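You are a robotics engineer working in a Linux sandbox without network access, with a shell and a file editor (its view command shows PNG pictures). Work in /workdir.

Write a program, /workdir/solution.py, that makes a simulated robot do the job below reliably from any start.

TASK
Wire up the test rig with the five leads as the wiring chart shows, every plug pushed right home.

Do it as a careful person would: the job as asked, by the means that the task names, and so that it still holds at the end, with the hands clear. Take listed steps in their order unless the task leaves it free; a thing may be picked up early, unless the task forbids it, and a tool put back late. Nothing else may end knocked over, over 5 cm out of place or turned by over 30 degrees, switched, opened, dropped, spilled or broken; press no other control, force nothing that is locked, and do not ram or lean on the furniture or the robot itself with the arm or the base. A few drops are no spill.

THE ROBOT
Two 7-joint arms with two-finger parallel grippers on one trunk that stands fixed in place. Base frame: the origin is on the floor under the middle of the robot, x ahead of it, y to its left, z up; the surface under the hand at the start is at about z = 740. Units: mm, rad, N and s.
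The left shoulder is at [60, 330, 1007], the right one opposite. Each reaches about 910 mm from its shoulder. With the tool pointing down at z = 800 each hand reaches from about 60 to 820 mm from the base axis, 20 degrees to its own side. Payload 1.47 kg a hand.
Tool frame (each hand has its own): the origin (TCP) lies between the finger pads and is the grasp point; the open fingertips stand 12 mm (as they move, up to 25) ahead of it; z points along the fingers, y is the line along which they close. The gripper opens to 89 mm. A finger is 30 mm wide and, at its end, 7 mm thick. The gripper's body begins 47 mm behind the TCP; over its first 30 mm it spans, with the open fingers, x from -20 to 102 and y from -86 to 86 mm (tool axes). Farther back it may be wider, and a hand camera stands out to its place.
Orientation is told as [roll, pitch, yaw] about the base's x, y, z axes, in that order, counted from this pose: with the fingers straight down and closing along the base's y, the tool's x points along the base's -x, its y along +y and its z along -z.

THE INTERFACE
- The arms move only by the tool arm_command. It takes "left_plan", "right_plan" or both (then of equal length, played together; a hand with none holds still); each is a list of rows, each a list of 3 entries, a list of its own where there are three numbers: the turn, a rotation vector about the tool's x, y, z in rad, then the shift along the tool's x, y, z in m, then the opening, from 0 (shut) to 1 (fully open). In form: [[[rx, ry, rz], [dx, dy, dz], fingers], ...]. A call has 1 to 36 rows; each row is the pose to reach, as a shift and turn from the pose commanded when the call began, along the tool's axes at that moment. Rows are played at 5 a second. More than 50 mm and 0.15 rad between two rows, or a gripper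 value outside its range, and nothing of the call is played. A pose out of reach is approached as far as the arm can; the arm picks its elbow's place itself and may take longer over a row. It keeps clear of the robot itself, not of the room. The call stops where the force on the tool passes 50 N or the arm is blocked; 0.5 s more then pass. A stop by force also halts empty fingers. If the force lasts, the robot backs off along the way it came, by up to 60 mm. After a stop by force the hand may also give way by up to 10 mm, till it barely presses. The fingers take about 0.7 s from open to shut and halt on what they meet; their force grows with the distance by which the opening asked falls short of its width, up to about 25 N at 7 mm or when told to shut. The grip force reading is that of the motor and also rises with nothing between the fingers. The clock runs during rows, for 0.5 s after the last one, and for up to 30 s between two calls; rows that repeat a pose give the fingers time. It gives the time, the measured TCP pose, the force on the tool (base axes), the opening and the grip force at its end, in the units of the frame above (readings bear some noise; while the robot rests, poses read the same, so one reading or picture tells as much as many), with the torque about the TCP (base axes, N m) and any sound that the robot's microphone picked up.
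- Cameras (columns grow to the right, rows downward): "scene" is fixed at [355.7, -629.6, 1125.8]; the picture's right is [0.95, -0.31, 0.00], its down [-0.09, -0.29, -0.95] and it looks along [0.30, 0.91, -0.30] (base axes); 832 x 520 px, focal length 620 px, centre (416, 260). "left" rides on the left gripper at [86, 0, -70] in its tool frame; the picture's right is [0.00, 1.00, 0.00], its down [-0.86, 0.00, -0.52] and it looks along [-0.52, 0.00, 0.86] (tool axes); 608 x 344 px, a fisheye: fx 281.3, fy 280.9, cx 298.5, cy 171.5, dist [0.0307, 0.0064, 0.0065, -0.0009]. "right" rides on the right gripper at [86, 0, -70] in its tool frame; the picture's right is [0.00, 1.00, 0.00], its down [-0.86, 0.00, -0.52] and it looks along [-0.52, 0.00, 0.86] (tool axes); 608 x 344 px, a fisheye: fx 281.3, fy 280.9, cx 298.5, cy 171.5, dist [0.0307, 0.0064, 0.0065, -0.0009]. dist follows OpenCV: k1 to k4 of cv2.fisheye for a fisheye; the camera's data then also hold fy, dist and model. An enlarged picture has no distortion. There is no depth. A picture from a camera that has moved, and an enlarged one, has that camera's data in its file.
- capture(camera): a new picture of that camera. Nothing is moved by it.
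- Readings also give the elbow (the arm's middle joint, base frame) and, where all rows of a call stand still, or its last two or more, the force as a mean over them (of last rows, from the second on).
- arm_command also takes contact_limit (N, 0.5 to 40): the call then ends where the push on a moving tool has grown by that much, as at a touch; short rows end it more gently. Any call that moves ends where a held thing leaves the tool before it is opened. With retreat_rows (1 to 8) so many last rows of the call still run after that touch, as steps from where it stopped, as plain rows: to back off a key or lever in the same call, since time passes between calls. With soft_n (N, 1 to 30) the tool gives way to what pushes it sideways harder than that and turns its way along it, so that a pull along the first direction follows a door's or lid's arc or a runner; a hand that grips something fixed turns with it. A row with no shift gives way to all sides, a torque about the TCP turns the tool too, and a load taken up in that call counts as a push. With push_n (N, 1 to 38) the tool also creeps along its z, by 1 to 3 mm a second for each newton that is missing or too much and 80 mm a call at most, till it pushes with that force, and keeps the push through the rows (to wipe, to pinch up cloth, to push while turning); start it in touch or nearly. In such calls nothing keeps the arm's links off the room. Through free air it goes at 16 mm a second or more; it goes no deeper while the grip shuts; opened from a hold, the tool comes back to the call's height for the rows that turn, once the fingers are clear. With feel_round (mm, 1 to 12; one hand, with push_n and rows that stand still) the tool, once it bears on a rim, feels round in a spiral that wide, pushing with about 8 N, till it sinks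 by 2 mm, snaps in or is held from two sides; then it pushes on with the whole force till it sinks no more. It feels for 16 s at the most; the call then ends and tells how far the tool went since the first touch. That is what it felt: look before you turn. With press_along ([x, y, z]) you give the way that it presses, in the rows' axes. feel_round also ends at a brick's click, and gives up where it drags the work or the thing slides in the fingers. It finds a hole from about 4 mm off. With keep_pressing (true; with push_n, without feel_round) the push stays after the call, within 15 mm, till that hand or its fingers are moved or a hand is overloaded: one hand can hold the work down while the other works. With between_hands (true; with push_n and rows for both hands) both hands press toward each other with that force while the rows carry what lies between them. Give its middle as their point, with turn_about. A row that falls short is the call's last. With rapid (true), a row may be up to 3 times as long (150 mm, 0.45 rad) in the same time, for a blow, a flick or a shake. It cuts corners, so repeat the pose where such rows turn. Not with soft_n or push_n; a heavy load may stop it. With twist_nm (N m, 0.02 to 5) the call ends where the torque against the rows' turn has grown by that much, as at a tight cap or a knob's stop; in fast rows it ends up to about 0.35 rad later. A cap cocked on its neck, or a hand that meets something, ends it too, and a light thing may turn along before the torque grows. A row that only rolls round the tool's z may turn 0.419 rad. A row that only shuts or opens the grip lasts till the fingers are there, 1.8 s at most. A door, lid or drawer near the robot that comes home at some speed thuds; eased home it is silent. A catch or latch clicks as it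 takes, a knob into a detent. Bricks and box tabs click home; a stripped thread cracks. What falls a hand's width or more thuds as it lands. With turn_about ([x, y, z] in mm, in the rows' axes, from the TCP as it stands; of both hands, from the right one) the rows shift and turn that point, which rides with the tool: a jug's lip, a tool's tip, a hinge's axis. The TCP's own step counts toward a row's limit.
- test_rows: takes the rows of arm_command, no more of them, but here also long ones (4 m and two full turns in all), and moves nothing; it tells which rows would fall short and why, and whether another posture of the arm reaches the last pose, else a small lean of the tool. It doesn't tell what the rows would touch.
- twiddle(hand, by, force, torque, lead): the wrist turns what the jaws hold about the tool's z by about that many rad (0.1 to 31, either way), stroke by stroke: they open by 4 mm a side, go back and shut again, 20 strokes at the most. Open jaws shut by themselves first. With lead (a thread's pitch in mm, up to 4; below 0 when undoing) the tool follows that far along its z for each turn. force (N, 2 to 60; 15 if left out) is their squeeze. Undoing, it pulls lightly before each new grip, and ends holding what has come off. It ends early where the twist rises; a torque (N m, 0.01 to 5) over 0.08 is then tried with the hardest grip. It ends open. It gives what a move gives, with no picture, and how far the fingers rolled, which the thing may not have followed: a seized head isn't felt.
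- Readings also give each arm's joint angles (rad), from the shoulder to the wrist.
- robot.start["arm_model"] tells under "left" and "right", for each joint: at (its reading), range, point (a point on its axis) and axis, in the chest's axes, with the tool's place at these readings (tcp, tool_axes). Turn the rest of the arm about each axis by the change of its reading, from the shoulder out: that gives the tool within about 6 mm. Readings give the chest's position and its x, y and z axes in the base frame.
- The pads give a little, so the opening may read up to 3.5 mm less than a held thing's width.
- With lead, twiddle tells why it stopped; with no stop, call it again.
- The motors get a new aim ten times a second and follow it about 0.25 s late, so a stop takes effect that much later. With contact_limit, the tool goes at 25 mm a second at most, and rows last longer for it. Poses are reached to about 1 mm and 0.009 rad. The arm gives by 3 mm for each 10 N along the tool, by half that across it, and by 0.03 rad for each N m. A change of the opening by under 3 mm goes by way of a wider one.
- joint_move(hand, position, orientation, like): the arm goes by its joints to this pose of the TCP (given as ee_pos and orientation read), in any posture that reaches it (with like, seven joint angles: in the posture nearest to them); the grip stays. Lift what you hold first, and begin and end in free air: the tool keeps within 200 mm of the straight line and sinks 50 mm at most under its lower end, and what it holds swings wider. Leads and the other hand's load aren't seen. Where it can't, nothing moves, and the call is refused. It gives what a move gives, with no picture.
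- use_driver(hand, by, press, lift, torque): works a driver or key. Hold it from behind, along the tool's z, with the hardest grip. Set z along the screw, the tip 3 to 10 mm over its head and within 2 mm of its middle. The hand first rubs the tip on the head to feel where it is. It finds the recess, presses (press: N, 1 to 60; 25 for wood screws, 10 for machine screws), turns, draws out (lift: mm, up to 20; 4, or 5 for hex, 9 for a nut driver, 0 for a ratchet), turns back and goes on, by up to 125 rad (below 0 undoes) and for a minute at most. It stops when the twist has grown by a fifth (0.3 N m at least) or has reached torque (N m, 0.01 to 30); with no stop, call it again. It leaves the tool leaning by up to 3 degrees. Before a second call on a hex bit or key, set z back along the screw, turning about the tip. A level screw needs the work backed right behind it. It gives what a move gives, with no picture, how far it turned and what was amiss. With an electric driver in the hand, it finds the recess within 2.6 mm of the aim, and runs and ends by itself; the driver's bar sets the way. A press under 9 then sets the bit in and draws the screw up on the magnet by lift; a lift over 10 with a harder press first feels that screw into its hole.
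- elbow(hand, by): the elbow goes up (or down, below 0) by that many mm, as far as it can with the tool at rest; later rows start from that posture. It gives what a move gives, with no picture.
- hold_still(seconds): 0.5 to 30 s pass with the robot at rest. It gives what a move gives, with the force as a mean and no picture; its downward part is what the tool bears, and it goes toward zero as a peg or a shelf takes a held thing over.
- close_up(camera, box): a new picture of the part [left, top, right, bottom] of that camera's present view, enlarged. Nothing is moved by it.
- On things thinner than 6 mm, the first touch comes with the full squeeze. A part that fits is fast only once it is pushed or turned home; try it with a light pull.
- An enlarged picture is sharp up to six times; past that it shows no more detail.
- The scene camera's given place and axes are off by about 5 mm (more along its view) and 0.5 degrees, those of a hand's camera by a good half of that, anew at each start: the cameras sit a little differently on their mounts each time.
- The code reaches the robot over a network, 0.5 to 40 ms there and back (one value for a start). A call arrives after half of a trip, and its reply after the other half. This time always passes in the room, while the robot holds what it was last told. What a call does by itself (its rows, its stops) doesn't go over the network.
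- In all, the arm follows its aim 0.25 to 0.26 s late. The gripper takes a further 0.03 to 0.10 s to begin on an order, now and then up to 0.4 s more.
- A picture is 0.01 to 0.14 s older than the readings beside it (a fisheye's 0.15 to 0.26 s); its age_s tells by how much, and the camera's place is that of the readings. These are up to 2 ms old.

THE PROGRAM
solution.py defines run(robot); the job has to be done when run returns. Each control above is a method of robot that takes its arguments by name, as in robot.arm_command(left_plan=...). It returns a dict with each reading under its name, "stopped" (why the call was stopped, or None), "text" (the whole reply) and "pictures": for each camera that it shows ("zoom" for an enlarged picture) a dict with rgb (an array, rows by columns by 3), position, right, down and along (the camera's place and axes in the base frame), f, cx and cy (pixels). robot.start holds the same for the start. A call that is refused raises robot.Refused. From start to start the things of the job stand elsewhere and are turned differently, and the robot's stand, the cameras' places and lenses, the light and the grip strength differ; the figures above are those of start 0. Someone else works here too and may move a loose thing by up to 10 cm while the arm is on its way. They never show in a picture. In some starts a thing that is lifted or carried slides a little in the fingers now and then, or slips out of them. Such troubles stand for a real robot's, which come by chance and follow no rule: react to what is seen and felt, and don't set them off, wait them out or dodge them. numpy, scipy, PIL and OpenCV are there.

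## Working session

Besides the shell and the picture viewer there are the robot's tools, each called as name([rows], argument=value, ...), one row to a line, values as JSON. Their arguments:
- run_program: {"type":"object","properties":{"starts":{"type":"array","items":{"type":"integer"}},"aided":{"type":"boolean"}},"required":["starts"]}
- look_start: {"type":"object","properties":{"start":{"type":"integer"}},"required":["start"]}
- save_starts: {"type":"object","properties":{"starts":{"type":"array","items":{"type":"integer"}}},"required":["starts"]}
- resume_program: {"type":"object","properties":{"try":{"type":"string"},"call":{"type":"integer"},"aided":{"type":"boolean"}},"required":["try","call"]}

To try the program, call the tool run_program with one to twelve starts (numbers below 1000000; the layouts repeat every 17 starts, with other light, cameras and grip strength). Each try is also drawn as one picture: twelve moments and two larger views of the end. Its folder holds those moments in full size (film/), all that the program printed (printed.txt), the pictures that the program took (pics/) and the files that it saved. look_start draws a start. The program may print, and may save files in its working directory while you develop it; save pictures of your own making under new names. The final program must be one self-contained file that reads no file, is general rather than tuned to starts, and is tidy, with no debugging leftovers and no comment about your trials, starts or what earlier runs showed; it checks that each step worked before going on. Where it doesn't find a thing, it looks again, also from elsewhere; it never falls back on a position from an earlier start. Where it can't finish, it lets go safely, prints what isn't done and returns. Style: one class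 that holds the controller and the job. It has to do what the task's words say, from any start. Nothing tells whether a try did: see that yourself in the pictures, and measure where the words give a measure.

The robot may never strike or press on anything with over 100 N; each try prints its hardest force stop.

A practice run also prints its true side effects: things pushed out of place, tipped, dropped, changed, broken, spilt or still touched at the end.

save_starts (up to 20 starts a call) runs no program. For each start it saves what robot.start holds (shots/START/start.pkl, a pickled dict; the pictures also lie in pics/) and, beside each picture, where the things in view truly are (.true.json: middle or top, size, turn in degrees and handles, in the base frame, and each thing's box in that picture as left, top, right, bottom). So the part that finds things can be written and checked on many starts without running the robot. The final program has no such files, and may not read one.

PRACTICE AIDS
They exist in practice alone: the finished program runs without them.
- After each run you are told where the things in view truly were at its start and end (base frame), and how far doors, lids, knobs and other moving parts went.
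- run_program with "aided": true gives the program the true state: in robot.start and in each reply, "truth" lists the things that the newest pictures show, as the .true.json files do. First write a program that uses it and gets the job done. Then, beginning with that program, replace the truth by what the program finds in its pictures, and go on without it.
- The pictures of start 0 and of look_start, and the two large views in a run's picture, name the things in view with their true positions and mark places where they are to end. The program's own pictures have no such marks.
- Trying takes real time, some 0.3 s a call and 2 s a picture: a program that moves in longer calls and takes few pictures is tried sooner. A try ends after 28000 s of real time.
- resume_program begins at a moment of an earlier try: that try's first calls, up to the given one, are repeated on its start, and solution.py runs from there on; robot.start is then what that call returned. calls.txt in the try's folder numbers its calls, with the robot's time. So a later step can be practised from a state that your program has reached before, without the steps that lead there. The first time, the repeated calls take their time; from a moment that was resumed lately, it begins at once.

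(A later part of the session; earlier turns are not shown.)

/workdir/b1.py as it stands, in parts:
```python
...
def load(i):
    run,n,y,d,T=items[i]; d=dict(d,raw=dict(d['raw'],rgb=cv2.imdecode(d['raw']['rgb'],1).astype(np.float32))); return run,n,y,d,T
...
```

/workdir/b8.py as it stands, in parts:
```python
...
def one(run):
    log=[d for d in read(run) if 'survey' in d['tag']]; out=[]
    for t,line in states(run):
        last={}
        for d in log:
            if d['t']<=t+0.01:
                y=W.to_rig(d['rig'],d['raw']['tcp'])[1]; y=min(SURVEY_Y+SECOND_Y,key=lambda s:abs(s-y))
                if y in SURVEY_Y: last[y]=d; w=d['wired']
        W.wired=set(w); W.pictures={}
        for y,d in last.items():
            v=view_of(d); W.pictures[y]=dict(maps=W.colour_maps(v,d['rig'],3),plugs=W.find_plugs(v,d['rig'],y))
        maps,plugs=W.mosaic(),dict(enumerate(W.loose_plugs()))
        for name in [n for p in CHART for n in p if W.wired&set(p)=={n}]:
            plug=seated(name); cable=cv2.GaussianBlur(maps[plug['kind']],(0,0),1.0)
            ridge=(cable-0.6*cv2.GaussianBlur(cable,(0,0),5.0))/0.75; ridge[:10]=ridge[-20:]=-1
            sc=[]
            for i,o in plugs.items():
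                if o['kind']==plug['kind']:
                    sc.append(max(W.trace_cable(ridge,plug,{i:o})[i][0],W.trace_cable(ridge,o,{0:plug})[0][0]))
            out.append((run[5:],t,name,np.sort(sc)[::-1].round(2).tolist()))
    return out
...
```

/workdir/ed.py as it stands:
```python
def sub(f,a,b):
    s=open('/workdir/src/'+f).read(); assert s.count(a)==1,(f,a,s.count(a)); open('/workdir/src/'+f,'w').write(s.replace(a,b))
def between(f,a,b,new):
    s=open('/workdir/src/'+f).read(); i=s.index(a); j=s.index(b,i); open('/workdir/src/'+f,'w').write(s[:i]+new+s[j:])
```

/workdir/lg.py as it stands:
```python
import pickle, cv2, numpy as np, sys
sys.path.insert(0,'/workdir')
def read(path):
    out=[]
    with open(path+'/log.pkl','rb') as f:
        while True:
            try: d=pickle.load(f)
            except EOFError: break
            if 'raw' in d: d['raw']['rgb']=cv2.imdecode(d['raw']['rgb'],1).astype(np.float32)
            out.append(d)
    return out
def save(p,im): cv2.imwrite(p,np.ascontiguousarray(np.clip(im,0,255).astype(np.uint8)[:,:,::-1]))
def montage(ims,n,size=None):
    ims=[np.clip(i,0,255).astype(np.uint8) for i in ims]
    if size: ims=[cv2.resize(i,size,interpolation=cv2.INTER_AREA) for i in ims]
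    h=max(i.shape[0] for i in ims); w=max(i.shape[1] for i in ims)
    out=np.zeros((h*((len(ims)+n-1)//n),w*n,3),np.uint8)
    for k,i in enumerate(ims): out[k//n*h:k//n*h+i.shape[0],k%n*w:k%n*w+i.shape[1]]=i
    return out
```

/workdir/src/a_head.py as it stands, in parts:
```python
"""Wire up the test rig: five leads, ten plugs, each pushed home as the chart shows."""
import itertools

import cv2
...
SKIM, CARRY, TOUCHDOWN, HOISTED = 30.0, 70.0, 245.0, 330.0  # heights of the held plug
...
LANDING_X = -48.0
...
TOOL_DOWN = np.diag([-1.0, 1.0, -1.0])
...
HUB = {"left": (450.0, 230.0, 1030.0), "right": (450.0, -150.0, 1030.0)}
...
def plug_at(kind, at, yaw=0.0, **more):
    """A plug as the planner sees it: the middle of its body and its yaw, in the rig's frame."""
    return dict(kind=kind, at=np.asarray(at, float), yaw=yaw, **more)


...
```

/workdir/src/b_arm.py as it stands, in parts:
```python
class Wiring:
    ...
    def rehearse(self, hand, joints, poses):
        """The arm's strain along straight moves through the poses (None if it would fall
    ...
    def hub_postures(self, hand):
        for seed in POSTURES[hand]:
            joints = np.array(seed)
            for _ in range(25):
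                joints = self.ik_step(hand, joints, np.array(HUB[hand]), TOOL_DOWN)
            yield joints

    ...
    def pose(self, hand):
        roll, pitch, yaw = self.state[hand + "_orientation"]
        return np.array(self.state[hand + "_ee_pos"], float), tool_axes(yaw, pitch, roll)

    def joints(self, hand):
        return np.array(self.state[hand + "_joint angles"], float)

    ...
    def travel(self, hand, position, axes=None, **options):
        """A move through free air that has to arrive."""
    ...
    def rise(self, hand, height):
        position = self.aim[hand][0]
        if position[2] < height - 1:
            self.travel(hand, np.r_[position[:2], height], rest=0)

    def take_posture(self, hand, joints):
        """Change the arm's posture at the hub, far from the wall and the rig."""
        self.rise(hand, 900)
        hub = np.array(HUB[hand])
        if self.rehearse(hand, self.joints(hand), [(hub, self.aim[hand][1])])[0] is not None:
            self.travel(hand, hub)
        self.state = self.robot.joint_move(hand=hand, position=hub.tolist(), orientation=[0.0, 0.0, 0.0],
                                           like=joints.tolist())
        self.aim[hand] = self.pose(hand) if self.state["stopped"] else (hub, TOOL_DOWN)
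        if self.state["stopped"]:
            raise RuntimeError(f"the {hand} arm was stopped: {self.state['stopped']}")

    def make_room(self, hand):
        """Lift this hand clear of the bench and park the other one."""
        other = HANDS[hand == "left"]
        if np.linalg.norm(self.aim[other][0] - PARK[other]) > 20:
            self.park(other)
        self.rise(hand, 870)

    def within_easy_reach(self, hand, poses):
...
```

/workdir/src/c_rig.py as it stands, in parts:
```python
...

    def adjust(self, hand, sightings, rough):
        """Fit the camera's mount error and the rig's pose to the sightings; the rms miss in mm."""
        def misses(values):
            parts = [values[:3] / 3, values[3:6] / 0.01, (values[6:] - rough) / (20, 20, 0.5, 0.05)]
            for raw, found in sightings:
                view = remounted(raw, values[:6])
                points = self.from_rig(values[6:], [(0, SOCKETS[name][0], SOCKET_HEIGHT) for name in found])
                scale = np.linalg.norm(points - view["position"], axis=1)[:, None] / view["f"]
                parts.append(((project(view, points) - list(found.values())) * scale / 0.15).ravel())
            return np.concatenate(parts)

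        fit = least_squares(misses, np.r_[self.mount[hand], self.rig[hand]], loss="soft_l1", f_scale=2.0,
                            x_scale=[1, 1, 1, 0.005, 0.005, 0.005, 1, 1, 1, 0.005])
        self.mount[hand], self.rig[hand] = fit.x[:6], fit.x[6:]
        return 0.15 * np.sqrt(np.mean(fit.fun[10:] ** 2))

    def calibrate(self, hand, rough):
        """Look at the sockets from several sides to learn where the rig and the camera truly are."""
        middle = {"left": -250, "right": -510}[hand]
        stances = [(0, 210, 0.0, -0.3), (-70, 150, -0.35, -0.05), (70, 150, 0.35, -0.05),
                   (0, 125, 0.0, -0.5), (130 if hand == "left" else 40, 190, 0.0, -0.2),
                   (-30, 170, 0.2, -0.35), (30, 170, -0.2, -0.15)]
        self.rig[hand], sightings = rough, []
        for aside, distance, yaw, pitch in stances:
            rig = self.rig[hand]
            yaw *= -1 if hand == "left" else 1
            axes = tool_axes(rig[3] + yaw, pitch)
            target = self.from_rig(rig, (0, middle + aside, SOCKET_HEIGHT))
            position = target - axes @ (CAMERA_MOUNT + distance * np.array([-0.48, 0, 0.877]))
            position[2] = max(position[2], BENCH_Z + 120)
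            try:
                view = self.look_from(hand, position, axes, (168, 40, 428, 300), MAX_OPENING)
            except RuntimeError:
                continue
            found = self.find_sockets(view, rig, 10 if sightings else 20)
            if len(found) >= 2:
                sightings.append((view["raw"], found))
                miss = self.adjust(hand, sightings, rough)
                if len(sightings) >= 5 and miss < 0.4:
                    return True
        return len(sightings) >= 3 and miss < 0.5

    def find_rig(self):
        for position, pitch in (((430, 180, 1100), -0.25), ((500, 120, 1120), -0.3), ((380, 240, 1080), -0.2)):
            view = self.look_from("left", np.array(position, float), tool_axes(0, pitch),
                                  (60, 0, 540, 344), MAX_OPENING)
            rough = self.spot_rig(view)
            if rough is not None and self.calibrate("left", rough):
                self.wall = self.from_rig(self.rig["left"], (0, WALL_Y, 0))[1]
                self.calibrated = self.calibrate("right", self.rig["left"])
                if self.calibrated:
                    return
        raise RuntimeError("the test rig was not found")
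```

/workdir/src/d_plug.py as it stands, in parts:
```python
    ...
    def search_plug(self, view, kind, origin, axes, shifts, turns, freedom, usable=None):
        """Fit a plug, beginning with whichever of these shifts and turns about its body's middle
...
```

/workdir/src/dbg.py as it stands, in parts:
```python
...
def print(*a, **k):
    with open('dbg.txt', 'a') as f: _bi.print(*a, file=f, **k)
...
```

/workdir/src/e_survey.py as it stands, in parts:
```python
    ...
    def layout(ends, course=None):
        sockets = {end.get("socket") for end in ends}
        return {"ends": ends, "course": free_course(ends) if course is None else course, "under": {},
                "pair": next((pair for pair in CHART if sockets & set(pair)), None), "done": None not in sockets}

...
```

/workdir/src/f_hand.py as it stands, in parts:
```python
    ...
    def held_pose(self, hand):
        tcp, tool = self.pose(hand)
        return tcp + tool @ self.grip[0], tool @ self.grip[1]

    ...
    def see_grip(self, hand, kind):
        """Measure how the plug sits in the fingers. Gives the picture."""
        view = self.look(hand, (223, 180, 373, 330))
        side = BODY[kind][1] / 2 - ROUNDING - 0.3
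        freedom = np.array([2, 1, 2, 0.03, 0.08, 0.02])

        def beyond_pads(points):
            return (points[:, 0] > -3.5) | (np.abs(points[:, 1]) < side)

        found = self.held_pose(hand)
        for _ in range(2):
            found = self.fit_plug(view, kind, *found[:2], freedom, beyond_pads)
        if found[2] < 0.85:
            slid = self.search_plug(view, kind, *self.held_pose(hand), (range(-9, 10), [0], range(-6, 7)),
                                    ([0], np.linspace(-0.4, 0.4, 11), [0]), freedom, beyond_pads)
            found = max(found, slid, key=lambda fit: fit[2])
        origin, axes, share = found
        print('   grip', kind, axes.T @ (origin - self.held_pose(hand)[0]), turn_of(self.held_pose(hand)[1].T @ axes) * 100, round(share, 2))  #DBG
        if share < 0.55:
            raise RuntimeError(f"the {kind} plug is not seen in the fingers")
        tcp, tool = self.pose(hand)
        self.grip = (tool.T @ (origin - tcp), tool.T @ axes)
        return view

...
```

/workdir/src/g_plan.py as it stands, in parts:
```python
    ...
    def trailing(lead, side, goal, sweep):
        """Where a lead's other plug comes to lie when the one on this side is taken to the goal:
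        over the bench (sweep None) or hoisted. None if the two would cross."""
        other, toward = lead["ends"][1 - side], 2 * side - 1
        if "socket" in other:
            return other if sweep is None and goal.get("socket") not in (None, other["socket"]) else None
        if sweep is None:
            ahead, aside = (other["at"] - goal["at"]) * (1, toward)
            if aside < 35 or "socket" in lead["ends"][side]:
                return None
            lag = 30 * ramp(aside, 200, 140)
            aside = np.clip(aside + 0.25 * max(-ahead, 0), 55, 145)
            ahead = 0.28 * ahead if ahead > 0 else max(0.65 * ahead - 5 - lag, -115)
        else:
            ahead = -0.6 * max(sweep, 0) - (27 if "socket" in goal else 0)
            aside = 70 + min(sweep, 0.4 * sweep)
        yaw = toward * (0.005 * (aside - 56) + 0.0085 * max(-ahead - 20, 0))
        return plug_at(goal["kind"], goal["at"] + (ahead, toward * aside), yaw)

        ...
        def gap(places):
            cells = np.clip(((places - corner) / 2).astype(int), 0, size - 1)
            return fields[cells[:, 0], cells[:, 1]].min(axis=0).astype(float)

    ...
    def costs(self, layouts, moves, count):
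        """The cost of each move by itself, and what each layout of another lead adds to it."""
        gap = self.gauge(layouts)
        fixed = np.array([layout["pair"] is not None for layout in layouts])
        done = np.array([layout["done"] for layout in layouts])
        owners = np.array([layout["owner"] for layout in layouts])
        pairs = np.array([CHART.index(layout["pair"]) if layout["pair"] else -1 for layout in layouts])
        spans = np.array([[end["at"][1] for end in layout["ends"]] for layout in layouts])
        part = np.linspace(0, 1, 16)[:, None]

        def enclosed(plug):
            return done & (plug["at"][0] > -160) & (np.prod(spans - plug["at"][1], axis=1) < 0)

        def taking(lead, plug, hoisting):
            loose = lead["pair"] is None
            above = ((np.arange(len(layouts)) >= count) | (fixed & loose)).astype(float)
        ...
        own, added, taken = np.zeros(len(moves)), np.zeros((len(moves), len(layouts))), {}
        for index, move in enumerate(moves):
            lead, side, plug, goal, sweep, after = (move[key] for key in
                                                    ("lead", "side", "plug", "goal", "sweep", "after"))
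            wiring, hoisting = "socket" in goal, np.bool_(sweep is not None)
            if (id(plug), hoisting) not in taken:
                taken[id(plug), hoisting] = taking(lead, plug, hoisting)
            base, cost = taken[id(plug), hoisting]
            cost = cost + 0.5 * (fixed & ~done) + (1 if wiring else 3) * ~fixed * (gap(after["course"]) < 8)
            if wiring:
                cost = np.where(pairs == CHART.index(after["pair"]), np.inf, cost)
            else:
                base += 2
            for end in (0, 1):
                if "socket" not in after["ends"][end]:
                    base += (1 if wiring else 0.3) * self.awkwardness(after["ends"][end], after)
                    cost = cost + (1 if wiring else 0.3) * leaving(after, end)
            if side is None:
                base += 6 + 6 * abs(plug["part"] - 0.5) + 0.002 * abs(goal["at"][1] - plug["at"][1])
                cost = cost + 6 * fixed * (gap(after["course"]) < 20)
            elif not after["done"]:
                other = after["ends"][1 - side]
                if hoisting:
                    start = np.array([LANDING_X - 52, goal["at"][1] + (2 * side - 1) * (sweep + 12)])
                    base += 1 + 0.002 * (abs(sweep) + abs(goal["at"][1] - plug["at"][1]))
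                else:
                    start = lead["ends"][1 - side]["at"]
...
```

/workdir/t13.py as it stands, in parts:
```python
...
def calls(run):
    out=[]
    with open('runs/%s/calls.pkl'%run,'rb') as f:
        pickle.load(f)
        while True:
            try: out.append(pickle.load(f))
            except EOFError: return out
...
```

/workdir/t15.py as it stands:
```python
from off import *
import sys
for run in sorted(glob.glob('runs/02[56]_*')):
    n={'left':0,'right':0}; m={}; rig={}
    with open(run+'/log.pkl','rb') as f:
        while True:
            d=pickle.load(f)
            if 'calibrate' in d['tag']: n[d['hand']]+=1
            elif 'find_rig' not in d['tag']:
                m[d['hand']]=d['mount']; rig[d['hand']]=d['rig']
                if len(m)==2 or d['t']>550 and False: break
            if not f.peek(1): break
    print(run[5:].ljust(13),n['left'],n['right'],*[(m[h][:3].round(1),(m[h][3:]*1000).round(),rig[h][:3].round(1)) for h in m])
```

```bash
cd /workdir; python t15.py 2>&1 | cut -c1-230; cat off.py | head -40
```

```text
025_start1    5 6 (array([ 4.3, -4.6, -0.2]), array([ 4.,  5., -2.]), array([649.8, 411.1, 739.8])) (array([ 1.4, -3.3, -5.6]), array([-2.,  1., -1.]), array([650.3, 410.6, 739.8]))
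025_start15   5 6 (array([ 2.6, -1.4,  0.9]), array([ 3., -6., -4.]), array([600.6, 461.1, 740.4])) (array([-2.2,  2.6,  1.8]), array([ 3., -1., -2.]), array([599.9, 461.7, 740.4]))
025_start16   5 6 (array([-1.4,  0.9, -2. ]), array([ 5.,  1., -3.]), array([649.6, 410.2, 740.3])) (array([ 0.8,  1. , -3.1]), array([1., 0., 3.]), array([649.8, 409.6, 740.1]))
025_start2    5 6 (array([-0.6, -3.1, -2.7]), array([4., 7., 1.]), array([699.3, 410.6, 739.7])) (array([-2.1,  0.3, -1.4]), array([ 4.,  5., -2.]), array([698.9, 410.9, 739.9]))
025_start4    5 6 (array([-1.5, -2.2, -2.1]), array([ 8., -0.,  2.]), array([599.4, 410.6, 739.5])) (array([ 2.2, -0.2, -2.7]), array([1., 0., 0.]), array([599.2, 411.3, 739.6]))
025_start5    5 6 (array([ 0.5, -2.1, -4.7]), array([ 4., -8.,  2.]), array([600.4, 460.7, 739.8])) (array([-0.2, -1.8, -1.4]), array([ 4.,  0., -4.]), array([599.7, 461.3, 739.7]))
025_start57   5 6 (array([-2.6, -0.4, -7.1]), array([ 9.,  1., -2.]), array([549.3, 410.7, 739.5])) (array([-1.5, -2.8, -0.7]), array([ 2., -3.,  2.]), array([550.5, 410.6, 739.2]))
025_start6    5 6 (array([-0.4, -4.2,  1.6]), array([ 6., -1., -0.]), array([550.4, 411. , 740.1])) (array([ 0.5, -4.6, -0.5]), array([ 2., -2., -1.]), array([549.2, 411.7, 739.9]))
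025_start69   5 6 (array([ 0.7, -2.8, -3.6]), array([4., 1., 3.]), array([649.6, 410.8, 739.8])) (array([-2.1, -1.3, -1.7]), array([ 4.,  2., -1.]), array([650.8, 410.7, 739.8]))
025_start70   5 6 (array([0. , 0.1, 1.6]), array([ 5., -4., -2.]), array([699.7, 410.8, 739.8])) (array([0.5, 1.1, 2.8]), array([ 4., -2.,  5.]), array([699.5, 411. , 739.4]))
025_start72   5 6 (array([ 4.6, -0.7,  6.7]), array([ 3.,  3., -1.]), array([599.9, 410.8, 739.8])) (array([ 0. , -0.7,  3.6]), array([-2., -1., -6.]), array([602.1, 410.2, 739.9]))
025_start74   5 6 (array([ 0.2, -0.8, -3.4]), array([ 1., -7., -4.]), array([550.8, 411.9, 740.2])) (array([ 0.6, -0.1, -4.7]), array([-6., -7., -4.]), array([550.9, 411.6, 740.3]))
026_start108  5 6 (array([ 0.9, -2.2,  1. ]), array([-4.,  1.,  6.]), array([550.6, 411.6, 740.3])) (array([-0.9,  0.1,  3.2]), array([ 3., -0.,  0.]), array([550.1, 411. , 740.5]))
026_start109  5 6 (array([-4. ,  1. ,  2.1]), array([-3.,  0.,  2.]), array([600.5, 410.4, 740.4])) (array([ 1.3,  1.5, -2.1]), array([-2.,  4.,  2.]), array([600.5, 411.5, 740.2]))
026_start110  5 6 (array([-1. , -1.4,  2.8]), array([2., 4., 4.]), array([699.8, 410.7, 740.1])) (array([-0.3,  2.6, -5.2]), array([ 4.,  4., -4.]), array([700.7, 411.2, 740.1]))
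026_start111  5 6 (array([ 3.6,  2.7, -3.9]), array([-6.,  1.,  6.]), array([650.2, 411.1, 740.4])) (array([ 0.5,  1.8, -2. ]), array([ 3., -1.,  4.]), array([649.6, 410.8, 740. ]))
026_start112  5 6 (array([-1.4,  1.6,  3.7]), array([-0.,  4.,  4.]), array([649.8, 460.9, 739.7])) (array([ 3.9,  0.4, -1.3]), array([-3., -0., -1.]), array([649.9, 462. , 739.7]))
026_start113  5 6 (array([-0.1,  2.6, -1.9]), array([ 6., -2., -7.]), array([700.3, 461.2, 739.9])) (array([-1.9,  1.6, -0.7]), array([ 5., -1., -2.]), array([700.3, 458.9, 740.1]))
026_start114  5 6 (array([-0.1, -0.2, -4.9]), array([ 3., -4.,  3.]), array([600.5, 460.7, 740.5])) (array([ 0.5, -2.5, -1.4]), array([-1.,  1., -0.]), array([600.9, 461.3, 740.4]))
026_start115  5 6 (array([-3.7,  0.5,  0.4]), array([ 6.,  0., -4.]), array([650. , 410.4, 740.6])) (array([-0.6,  1.4, -4.4]), array([-3., -1.,  2.]), array([651. , 410.5, 740. ]))
026_start116  5 6 (array([ 1.5, -2. , -1.4]), array([-8.,  3., -2.]), array([549.9, 460.9, 740. ])) (array([-1.4, -2.8,  2.5]), array([ 7., -5., -5.]), array([550.2, 460.2, 740.2]))
026_start125  5 6 (array([ 0.7, -1.3, -3.8]), array([6., 3., 3.]), array([550.6, 411. , 739.8])) (array([-0.3, -4. , -0.1]), array([ 1., -0., -2.]), array([550.8, 410.8, 739.9]))
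026_start16   5 6 (array([-1.3,  0.8, -1.7]), array([ 8., -2., -4.]), array([650.6, 410.9, 740.3])) (array([ 2.2,  1.9, -3.1]), array([-5.,  5., -1.]), array([652.2, 410.3, 740.1]))
026_start91   5 6 (array([ 0. , -0.4,  2.6]), array([-1., -1., -1.]), array([549.8, 411. , 739.6])) (array([ 0.1, -1. ,  2.3]), array([-5., -1., -2.]), array([550. , 411.3, 739.9]))
import glob, numpy as np, cv2, pickle
from lg import *
np.set_printoptions(precision=2, suppress=True, linewidth=170)
src=''.join(open(f).read() for f in sorted(glob.glob('/workdir/src/[a-z]_*.py')) if not f.split('/')[-1].startswith(('t_','dbg')))
exec(compile(src,'sol','exec'))
class FakeRobot:
    start=pickle.load(open('/workdir/shots/0/start.pkl','rb'))
W=Wiring(FakeRobot())
KIND={'yellow':'power','orange':'motor','white':'signal'}
def view_of(d): return dict(remounted(d['raw'],d['mount']),raw=d['raw'])
def true_pose(t):
    k=KIND[t['name'].split()[0]]; yaw=np.radians(t['yaw']+90); R=axes_of(yaw)
    o=np.array(t['centre'])+R[:,0]*((BODY[k][0]-NOSE[k][0])/2); o[2]=740+BODY[k][2]/2
    return k,o,R
RUNS=['008_start0','008_start5','009_start1','009_start2','009_start3','009_start6','009_start7','009_start8','009_start9','009_start11']
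def draw(v,W,z=1):
    im=np.clip(v['rgb'],0,255).astype(np.uint8).copy()
    e,p,w,m,n=W.dbg
    for a,b,c,d in zip(e,p,w,m):
        cv2.circle(im,tuple((a*16).astype(int).tolist()),20,(0,255,0) if abs(d)<2*n else (255,0,255),-1,cv2.LINE_AA,4)
    return im
```

```bash
cd /workdir; grep -n -B6 -A3 'no way' runs/026_start16/dbg.txt | cut -c1-250; grep -l 'no way' runs/02[3-6]*/dbg.txt; cat t13.py
```

```text
56-   [look 44 hover call 219 ]
57-   socket SPEED [ 0.08 -0.44  0.05] 0.97
58-   [look 45 hover call 228 ]
59-   socket AUX 2 [ 0.17 -1.05  0.03] 0.94
60-   [look 46 hover call 232 ]
61-   socket RADIO OUT [-0.05 -0.11  0.04] 0.97
62:Trouble: it found no way there; nothing moved
63-t 505.6 p(-131,-10,-19)(-133,-72,-15)<p0.5 m(-121,-193,62)(-46,-354,-2) p(-91,-11,-7)(-78,-72,20)<p0.5
64-  plan 11.2 MOVE left motor [-121. -194.] -> MOTOR None expect [ -40. -363.] 
65-   [look 52 hover call 254 ]
--
96-   [look 67 hover call 343 ]
97-   socket SPEED [ 0.06 -0.36  0.02] 0.99
98-   [look 68 hover call 352 ]
99-   socket AUX 2 [ 0.06 -0.57  0.06] 0.94
100-   [look 69 hover call 356 ]
101-   socket RADIO OUT [-0.16 -0.11  0.03] 1.0
102:Trouble: it found no way there; nothing moved
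103-t 724.7 p(-50,-168,-30)(-52,-209,4) p(-131,-11,-19)(-134,-72,-15)
104-  plan 1.6 MOVE left power [ -51. -169.] -> FUSE OUT -16.0 expect [ -40. -200.] 
105-   [look 75 hover call 380 ]
runs/026_start16/dbg.txt
import sys,pickle,numpy as np
def calls(run):
    out=[]
    with open('runs/%s/calls.pkl'%run,'rb') as f:
        pickle.load(f)
        while True:
            try: out.append(pickle.load(f))
            except EOFError: return out
if __name__=='__main__':
    run=sys.argv[1]; C=calls(run)
    for a,b in zip(sys.argv[2::2],sys.argv[3::2]):
        for n,name,kw,o,w in C:
            if int(a)<=n<=int(b):
                h='left' if 'left_plan' in kw or kw.get('hand')=='left' else 'right'
                print(n,name[:5],o['t'],h[0],o[h+'_ee_pos'],np.round(o[h+'_orientation'],2),'open',o[h+'_opening'],'gf',o[h+'_gripper_force'],'F',o[h+'_force'],(o['stopped'] or '')[:30])
        print()
```

```bash
cd /workdir; sed -n 228,242p runs/026_start16/calls.txt | cut -c1-200; python - <<'E'
from t13 import *
C=calls('026_start16')
for n,name,kw,o,w in C:
    if 230<=n<=243: print(n,name,kw.get('hand'),kw.get('like'),list(kw)[0],o['left_ee_pos'],o['right_ee_pos'],np.round(o['right_orientation'],2),o['left_joint angles'],o['right_joint angles'])
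E
```

```text
228 459.5 s close_up
229 461.2 s arm_command
230 462.5 s arm_command
231 464.6 s arm_command
232 464.6 s close_up
233 465.8 s arm_command
234 469.2 s arm_command
235 471.7 s arm_command
236 471.8 s close_up
237 477.5 s arm_command
238 477.5 s close_up
239 480.6 s arm_command
240 481.5 s arm_command
241 482.4 s joint_move
242 483.5 s arm_command
230 arm_command None None right_plan [398.2, 299.9, 1077.9] [632.0, -152.4, 904.0] [ 0.   -0.04  0.  ] [2.07, 0.773, -2.37, 2.135, 0.506, 1.614, 2.698] [0.309, 0.456, -0.005, 1.625, -0.009, 1.019, -2.833]
231 arm_command None None right_plan [398.2, 300.0, 1077.9] [630.4, -153.1, 841.7] [ 0.   -0.04  0.  ] [2.07, 0.773, -2.37, 2.135, 0.506, 1.614, 2.698] [0.3, 0.529, 0.005, 1.702, -0.017, 0.871, -2.826]
233 arm_command None None right_plan [398.2, 300.0, 1077.9] [630.8, -150.9, 900.2] [ 0.   -0.04  0.  ] [2.07, 0.773, -2.37, 2.135, 0.506, 1.614, 2.698] [0.293, 0.457, 0.017, 1.634, -0.023, 1.011, -2.82]
234 arm_command None None right_plan [398.2, 300.1, 1077.9] [400.6, -397.8, 1080.5] [ 0. -0.  0.] [2.068, 0.775, -2.37, 2.135, 0.506, 1.614, 2.698] [0.536, -0.545, -0.543, 2.135, -0.272, 1.487, -3.06]
235 arm_command None None left_plan [503.6, 351.1, 1021.4] [401.0, -397.4, 1080.7] [ 0. -0.  0.] [1.504, 0.391, -1.752, 1.892, 0.358, 1.435, 2.793] [0.536, -0.543, -0.543, 2.133, -0.272, 1.487, -3.06]
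237 arm_command None None left_plan [503.1, 134.7, 1021.9] [401.0, -397.4, 1080.7] [ 0. -0.  0.] [1.627, 0.492, -1.499, 1.719, 0.475, 1.504, 2.892] [0.536, -0.543, -0.543, 2.133, -0.272, 1.487, -3.06]
239 arm_command None None left_plan [448.6, 229.4, 1030.3] [401.1, -397.3, 1080.7] [ 0. -0.  0.] [1.99, 0.562, -2.016, 2.005, 0.464, 1.51, 2.669] [0.536, -0.543, -0.543, 2.133, -0.272, 1.487, -3.06]
241 arm_command None None left_plan [448.8, 229.1, 1030.5] [401.0, -397.4, 1080.7] [ 0. -0.  0.] [1.988, 0.56, -2.012, 2.004, 0.463, 1.511, 2.67] [0.536, -0.543, -0.543, 2.133, -0.272, 1.487, -3.06]
242 joint_move left [2.05591177006261, 0.6455142419987133, -2.103315916451149, 2.0932876214148046, 0.5505733838580945, 1.436402099483208, 2.9092605030726313] hand [450.3, 230.3, 1030.4] [401.0, -397.4, 1080.7] [ 0. -0.  0.] [1.997, 0.7, -2.084, 2.084, 0.6, 1.473, 2.868] [0.536, -0.543, -0.543, 2.133, -0.272, 1.487, -3.06]
243 arm_command None None left_plan [399.3, 300.1, 1080.7] [401.0, -397.5, 1080.7] [ 0. -0.  0.] [2.07, 0.766, -2.375, 2.126, 0.506, 1.618, 2.7] [0.536, -0.543, -0.543, 2.133, -0.272, 1.487, -3.06]
```

```bash
cd /workdir; cp -r src old/src_v4; python - <<'E'
from ed import *
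# 1 calibration prior
sub('c_rig.py','def adjust(self, hand, sightings, rough):','def adjust(self, hand, sightings, rough, slack):')
sub('c_rig.py','(values[6:] - rough) / (20, 20, 0.5, 0.05)]','(values[6:] - rough) / slack]')
sub('c_rig.py','''    def calibrate(self, hand, rough):
        """Look at the sockets from several sides to learn where the rig and the camera truly are."""''','''    def calibrate(self, hand, rough, slack):
        """Look at the sockets from several sides to learn where the rig and the camera truly are.
        `slack` holds the expected errors of the rig's rough pose."""''')
sub('c_rig.py','self.adjust(hand, sightings, rough)','self.adjust(hand, sightings, rough, slack)')
sub('c_rig.py','self.calibrate("left", rough):','self.calibrate("left", rough, (20, 20, 0.5, 0.05)):')
sub('c_rig.py','self.calibrate("right", self.rig["left"])','self.calibrate("right", self.rig["left"], (0.6, 0.6, 0.4, 0.0015))')
sub('f_hand.py','''            slid = self.search_plug(view, kind, *self.held_pose(hand), (range(-9, 10), [0], range(-6, 7)),
                                    ([0], np.linspace(-0.4, 0.4, 11), [0]), freedom, beyond_pads)
            found = max(found, slid, key=lambda fit: fit[2])
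''','''            fits = [self.search_plug(view, kind, *self.held_pose(hand), (range(-9, 10), [aside], range(-6, 7)),
                                     ([0], np.linspace(-0.4, 0.4, 11), [0]), freedom, beyond_pads)
                    for aside in (0, -2, 2)]
            found = max(found, *fits, key=lambda fit: fit[2])
''')
# 2 lift away from the rig's face
sub('g_plan.py','''        if sweep is None:
            height = CARRY if "socket" in goal else SKIM
            return [(plug, height, 0, 22), (end, height, 0, 22)]
        start = plug_at(kind, (LANDING_X, plug["at"][1])) if "socket" in plug else plug
''','''        start = plug_at(kind, (min(plug["at"][0], LANDING_X), plug["at"][1]), plug["yaw"])
        if sweep is None:
            height = CARRY if "socket" in goal else SKIM
            return [(start, height, 0, 22), (end, height, 0, 22)]
''')
# 3 cable lift
sub('g_plan.py','base += 6 + 6 * abs(plug["part"] - 0.5)','base += 6 + 20 * abs(plug["part"] - 0.5)')
# 4 same kind
sub('g_plan.py','''        spans = np.array(''','''        kinds = np.array([layout["ends"][0]["kind"] for layout in layouts])
        spans = np.array(''')
sub('g_plan.py','''            cost = cost + 0.5 * (fixed & ~done) + (1 if wiring else 3) * ~fixed * (gap(after["course"]) < 8)
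''','''            alike = (kinds == goal["kind"]) & ~done & (not after["done"])
            cost = cost + 0.5 * (fixed & ~done) + ((1 if wiring else 3) * ~fixed + 3 * alike) * (gap(after["course"]) < 8)
''')
# 5 posture detours
between('b_arm.py','    def take_posture','    def make_room','''    def take_posture(self, hand, joints):
        """Change the arm's posture at the hub, far from the wall and the rig; by way of another
        posture if the robot finds no direct way."""
        self.rise(hand, 900)
        hub = np.array(HUB[hand])
        if self.rehearse(hand, self.joints(hand), [(hub, self.aim[hand][1])])[0] is not None:
            self.travel(hand, hub)
        for way in [[joints]] + [[detour, joints] for detour in self.hub_postures(hand)]:
            with contextlib.suppress(self.robot.Refused):
                for posture in way:
                    self.state = self.robot.joint_move(hand=hand, position=hub.tolist(),
                                                       orientation=[0.0, 0.0, 0.0], like=posture.tolist())
                    self.aim[hand] = self.pose(hand) if self.state["stopped"] else (hub, TOOL_DOWN)
                    if self.state["stopped"]:
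                        raise RuntimeError(f"the {hand} arm was stopped: {self.state['stopped']}")
                return
        raise RuntimeError(f"the {hand} arm found no way into another posture")

''')
sub('a_head.py','import itertools\n','import contextlib\nimport itertools\n')
E
./mk.sh t_run; grep -n 'def read' -A14 lg.py; ls shots | tr '\n' ' '
```

```text
3:def read(path):
4-    out=[]
5-    with open(path+'/log.pkl','rb') as f:
6-        while True:
7-            try: d=pickle.load(f)
8-            except EOFError: break
9-            if 'raw' in d: d['raw']['rgb']=cv2.imdecode(d['raw']['rgb'],1).astype(np.float32)
10-            out.append(d)
11-    return out
12-def save(p,im): cv2.imwrite(p,np.ascontiguousarray(np.clip(im,0,255).astype(np.uint8)[:,:,::-1]))
13-def montage(ims,n,size=None):
14-    ims=[np.clip(i,0,255).astype(np.uint8) for i in ims]
15-    if size: ims=[cv2.resize(i,size,interpolation=cv2.INTER_AREA) for i in ims]
16-    h=max(i.shape[0] for i in ims); w=max(i.shape[1] for i in ims)
17-    out=np.zeros((h*((len(ims)+n-1)//n),w*n,3),np.uint8)
0 1 10 11 12 13 14 15 16 17 18 19 2 20 21 22 23 24 25 26 27 28 29 3 30 31 32 33 34 35 36 37 38 39 4 40 41 42 43 44 45 46 47 48 49 5 50 51 52 53 54 55 56 6 7 8 9 
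```

```bash
cd /workdir; ls shots/3 shots/3/pics; python - <<'E'
import json,glob
t=json.load(open(glob.glob('shots/3/pics/*scene*.true.json')[0]))
for x in (t if isinstance(t,list) else t.get('things',t)): print(str(x)[:260])
E
```

```text
shots/3:
pics
start.pkl

shots/3/pics:
000_left.json
000_left.png
000_left.true.json
000_right.json
000_right.png
000_right.true.json
000_scene.json
000_scene.png
000_scene.true.json
{'name': 'red power lead', 'centre': [449.0, 461.0, 743.0], 'corners': [[515.0, 482.0, 746.0], [412.0, 489.0, 742.0], [408.0, 444.0, 742.0], [504.0, 419.0, 746.0]], 'top_z': 746.0, 'box': [244, 295, 317, 316]}
{'name': 'yellow power plug', 'centre': [541.0, 477.0, 746.0], 'size': [17.0, 13.0, 39.0], 'yaw': -100.0, 'tilt': 90, 'foot_top_z': [740.0, 753.0], 'box': [310, 290, 339, 300]}
{'name': 'yellow power plug', 'centre': [530.0, 414.0, 746.0], 'size': [17.0, 13.0, 39.0], 'yaw': -100.0, 'tilt': 90, 'foot_top_z': [740.0, 753.0], 'box': [317, 300, 347, 312]}
{'name': 'red power lead', 'centre': [469.0, 6.0, 745.0], 'corners': [[536.0, -1.0, 746.0], [516.0, 59.0, 746.0], [424.0, 11.0, 744.0], [442.0, -31.0, 746.0]], 'top_z': 747.0, 'box': [380, 391, 481, 446]}
{'name': 'yellow power plug', 'centre': [541.0, 68.0, 746.0], 'size': [17.0, 13.0, 39.0], 'yaw': -71.0, 'tilt': 90, 'foot_top_z': [740.0, 753.0], 'box': [433, 376, 465, 397]}
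{'name': 'yellow power plug', 'centre': [561.0, 7.0, 746.0], 'size': [17.0, 13.0, 39.0], 'yaw': -71.0, 'tilt': 90, 'foot_top_z': [740.0, 753.0], 'box': [477, 392, 509, 415]}
{'name': 'black motor lead', 'centre': [499.0, 315.0, 743.0], 'corners': [[568.0, 323.0, 746.0], [473.0, 352.0, 742.0], [453.0, 311.0, 742.0], [545.0, 264.0, 746.0]], 'top_z': 746.0, 'box': [304, 318, 382, 340]}
{'name': 'orange motor plug', 'centre': [591.0, 315.0, 746.0], 'size': [20.0, 12.0, 35.0], 'yaw': -111.0, 'tilt': 90, 'foot_top_z': [740.0, 752.0], 'box': [378, 313, 407, 324]}
{'name': 'orange motor plug', 'centre': [568.0, 255.0, 746.0], 'size': [20.0, 12.0, 35.0], 'yaw': -111.0, 'tilt': 90, 'foot_top_z': [740.0, 752.0], 'box': [381, 327, 412, 340]}
{'name': 'blue signal lead', 'centre': [519.0, 204.0, 743.0], 'corners': [[588.0, 208.0, 746.0], [490.0, 240.0, 742.0], [474.0, 197.0, 742.0], [562.0, 150.0, 746.0]], 'top_z': 746.0, 'box': [345, 340, 431, 365]}
{'name': 'white signal plug', 'centre': [610.0, 198.0, 746.0], 'size': [16.0, 12.0, 35.0], 'yaw': -114.0, 'tilt': 90, 'foot_top_z': [740.0, 752.0], 'box': [426, 335, 458, 347]}
{'name': 'white signal plug', 'centre': [584.0, 140.0, 746.0], 'size': [16.0, 12.0, 35.0], 'yaw': -114.0, 'tilt': 90, 'foot_top_z': [740.0, 752.0], 'box': [431, 352, 465, 365]}
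{'name': 'blue signal lead', 'centre': [429.0, -58.0, 743.0], 'corners': [[497.0, -73.0, 746.0], [480.0, -11.0, 746.0], [386.0, -45.0, 742.0], [395.0, -90.0, 742.0]], 'top_z': 746.0, 'box': [368, 425, 488, 493]}
{'name': 'white signal plug', 'centre': [503.0, -4.0, 746.0], 'size': [16.0, 12.0, 35.0], 'yaw': -74.0, 'tilt': 90, 'foot_top_z': [740.0, 752.0], 'box': [436, 409, 470, 431]}
{'name': 'white signal plug', 'centre': [521.0, -66.0, 746.0], 'size': [16.0, 12.0, 35.0], 'yaw': -74.0, 'tilt': 90, 'foot_top_z': [740.0, 752.0], 'box': [483, 430, 518, 455]}
{'name': 'flight controller', 'centre': [468.0, -260.0, 744.0], 'size': [34.0, 34.0, 9.0], 'yaw': 0.0, 'tilt': 0, 'foot_top_z': [740.0, 749.0]}
```

View /workdir/start0/pics/000_scene.png

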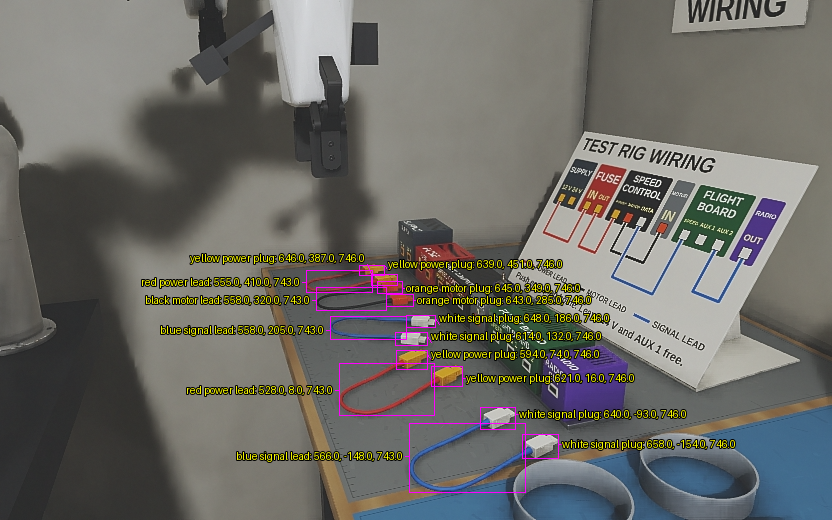

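```bash
cd /workdir; python - <<'E'
import pickle,cv2,numpy as np
from lg import *
ims=[]
for n in list(range(17))+[20,35,44,50,53,55,56]:
    s=pickle.load(open(f'shots/{n}/start.pkl','rb')); im=np.array(s['pictures']['scene']['rgb'])
    c=im[90:400,400:832].copy(); c=cv2.resize(c,None,fx=0.9,fy=0.9,interpolation=cv2.INTER_AREA)
    cv2.putText(c,str(n),(5,20),0,0.7,(255,255,0),2); ims.append(c)
save('tmp/ch1.png',montage(ims[:12],4)); save('tmp/ch2.png',montage(ims[12:],4))
E
```

```text
(no output)
```

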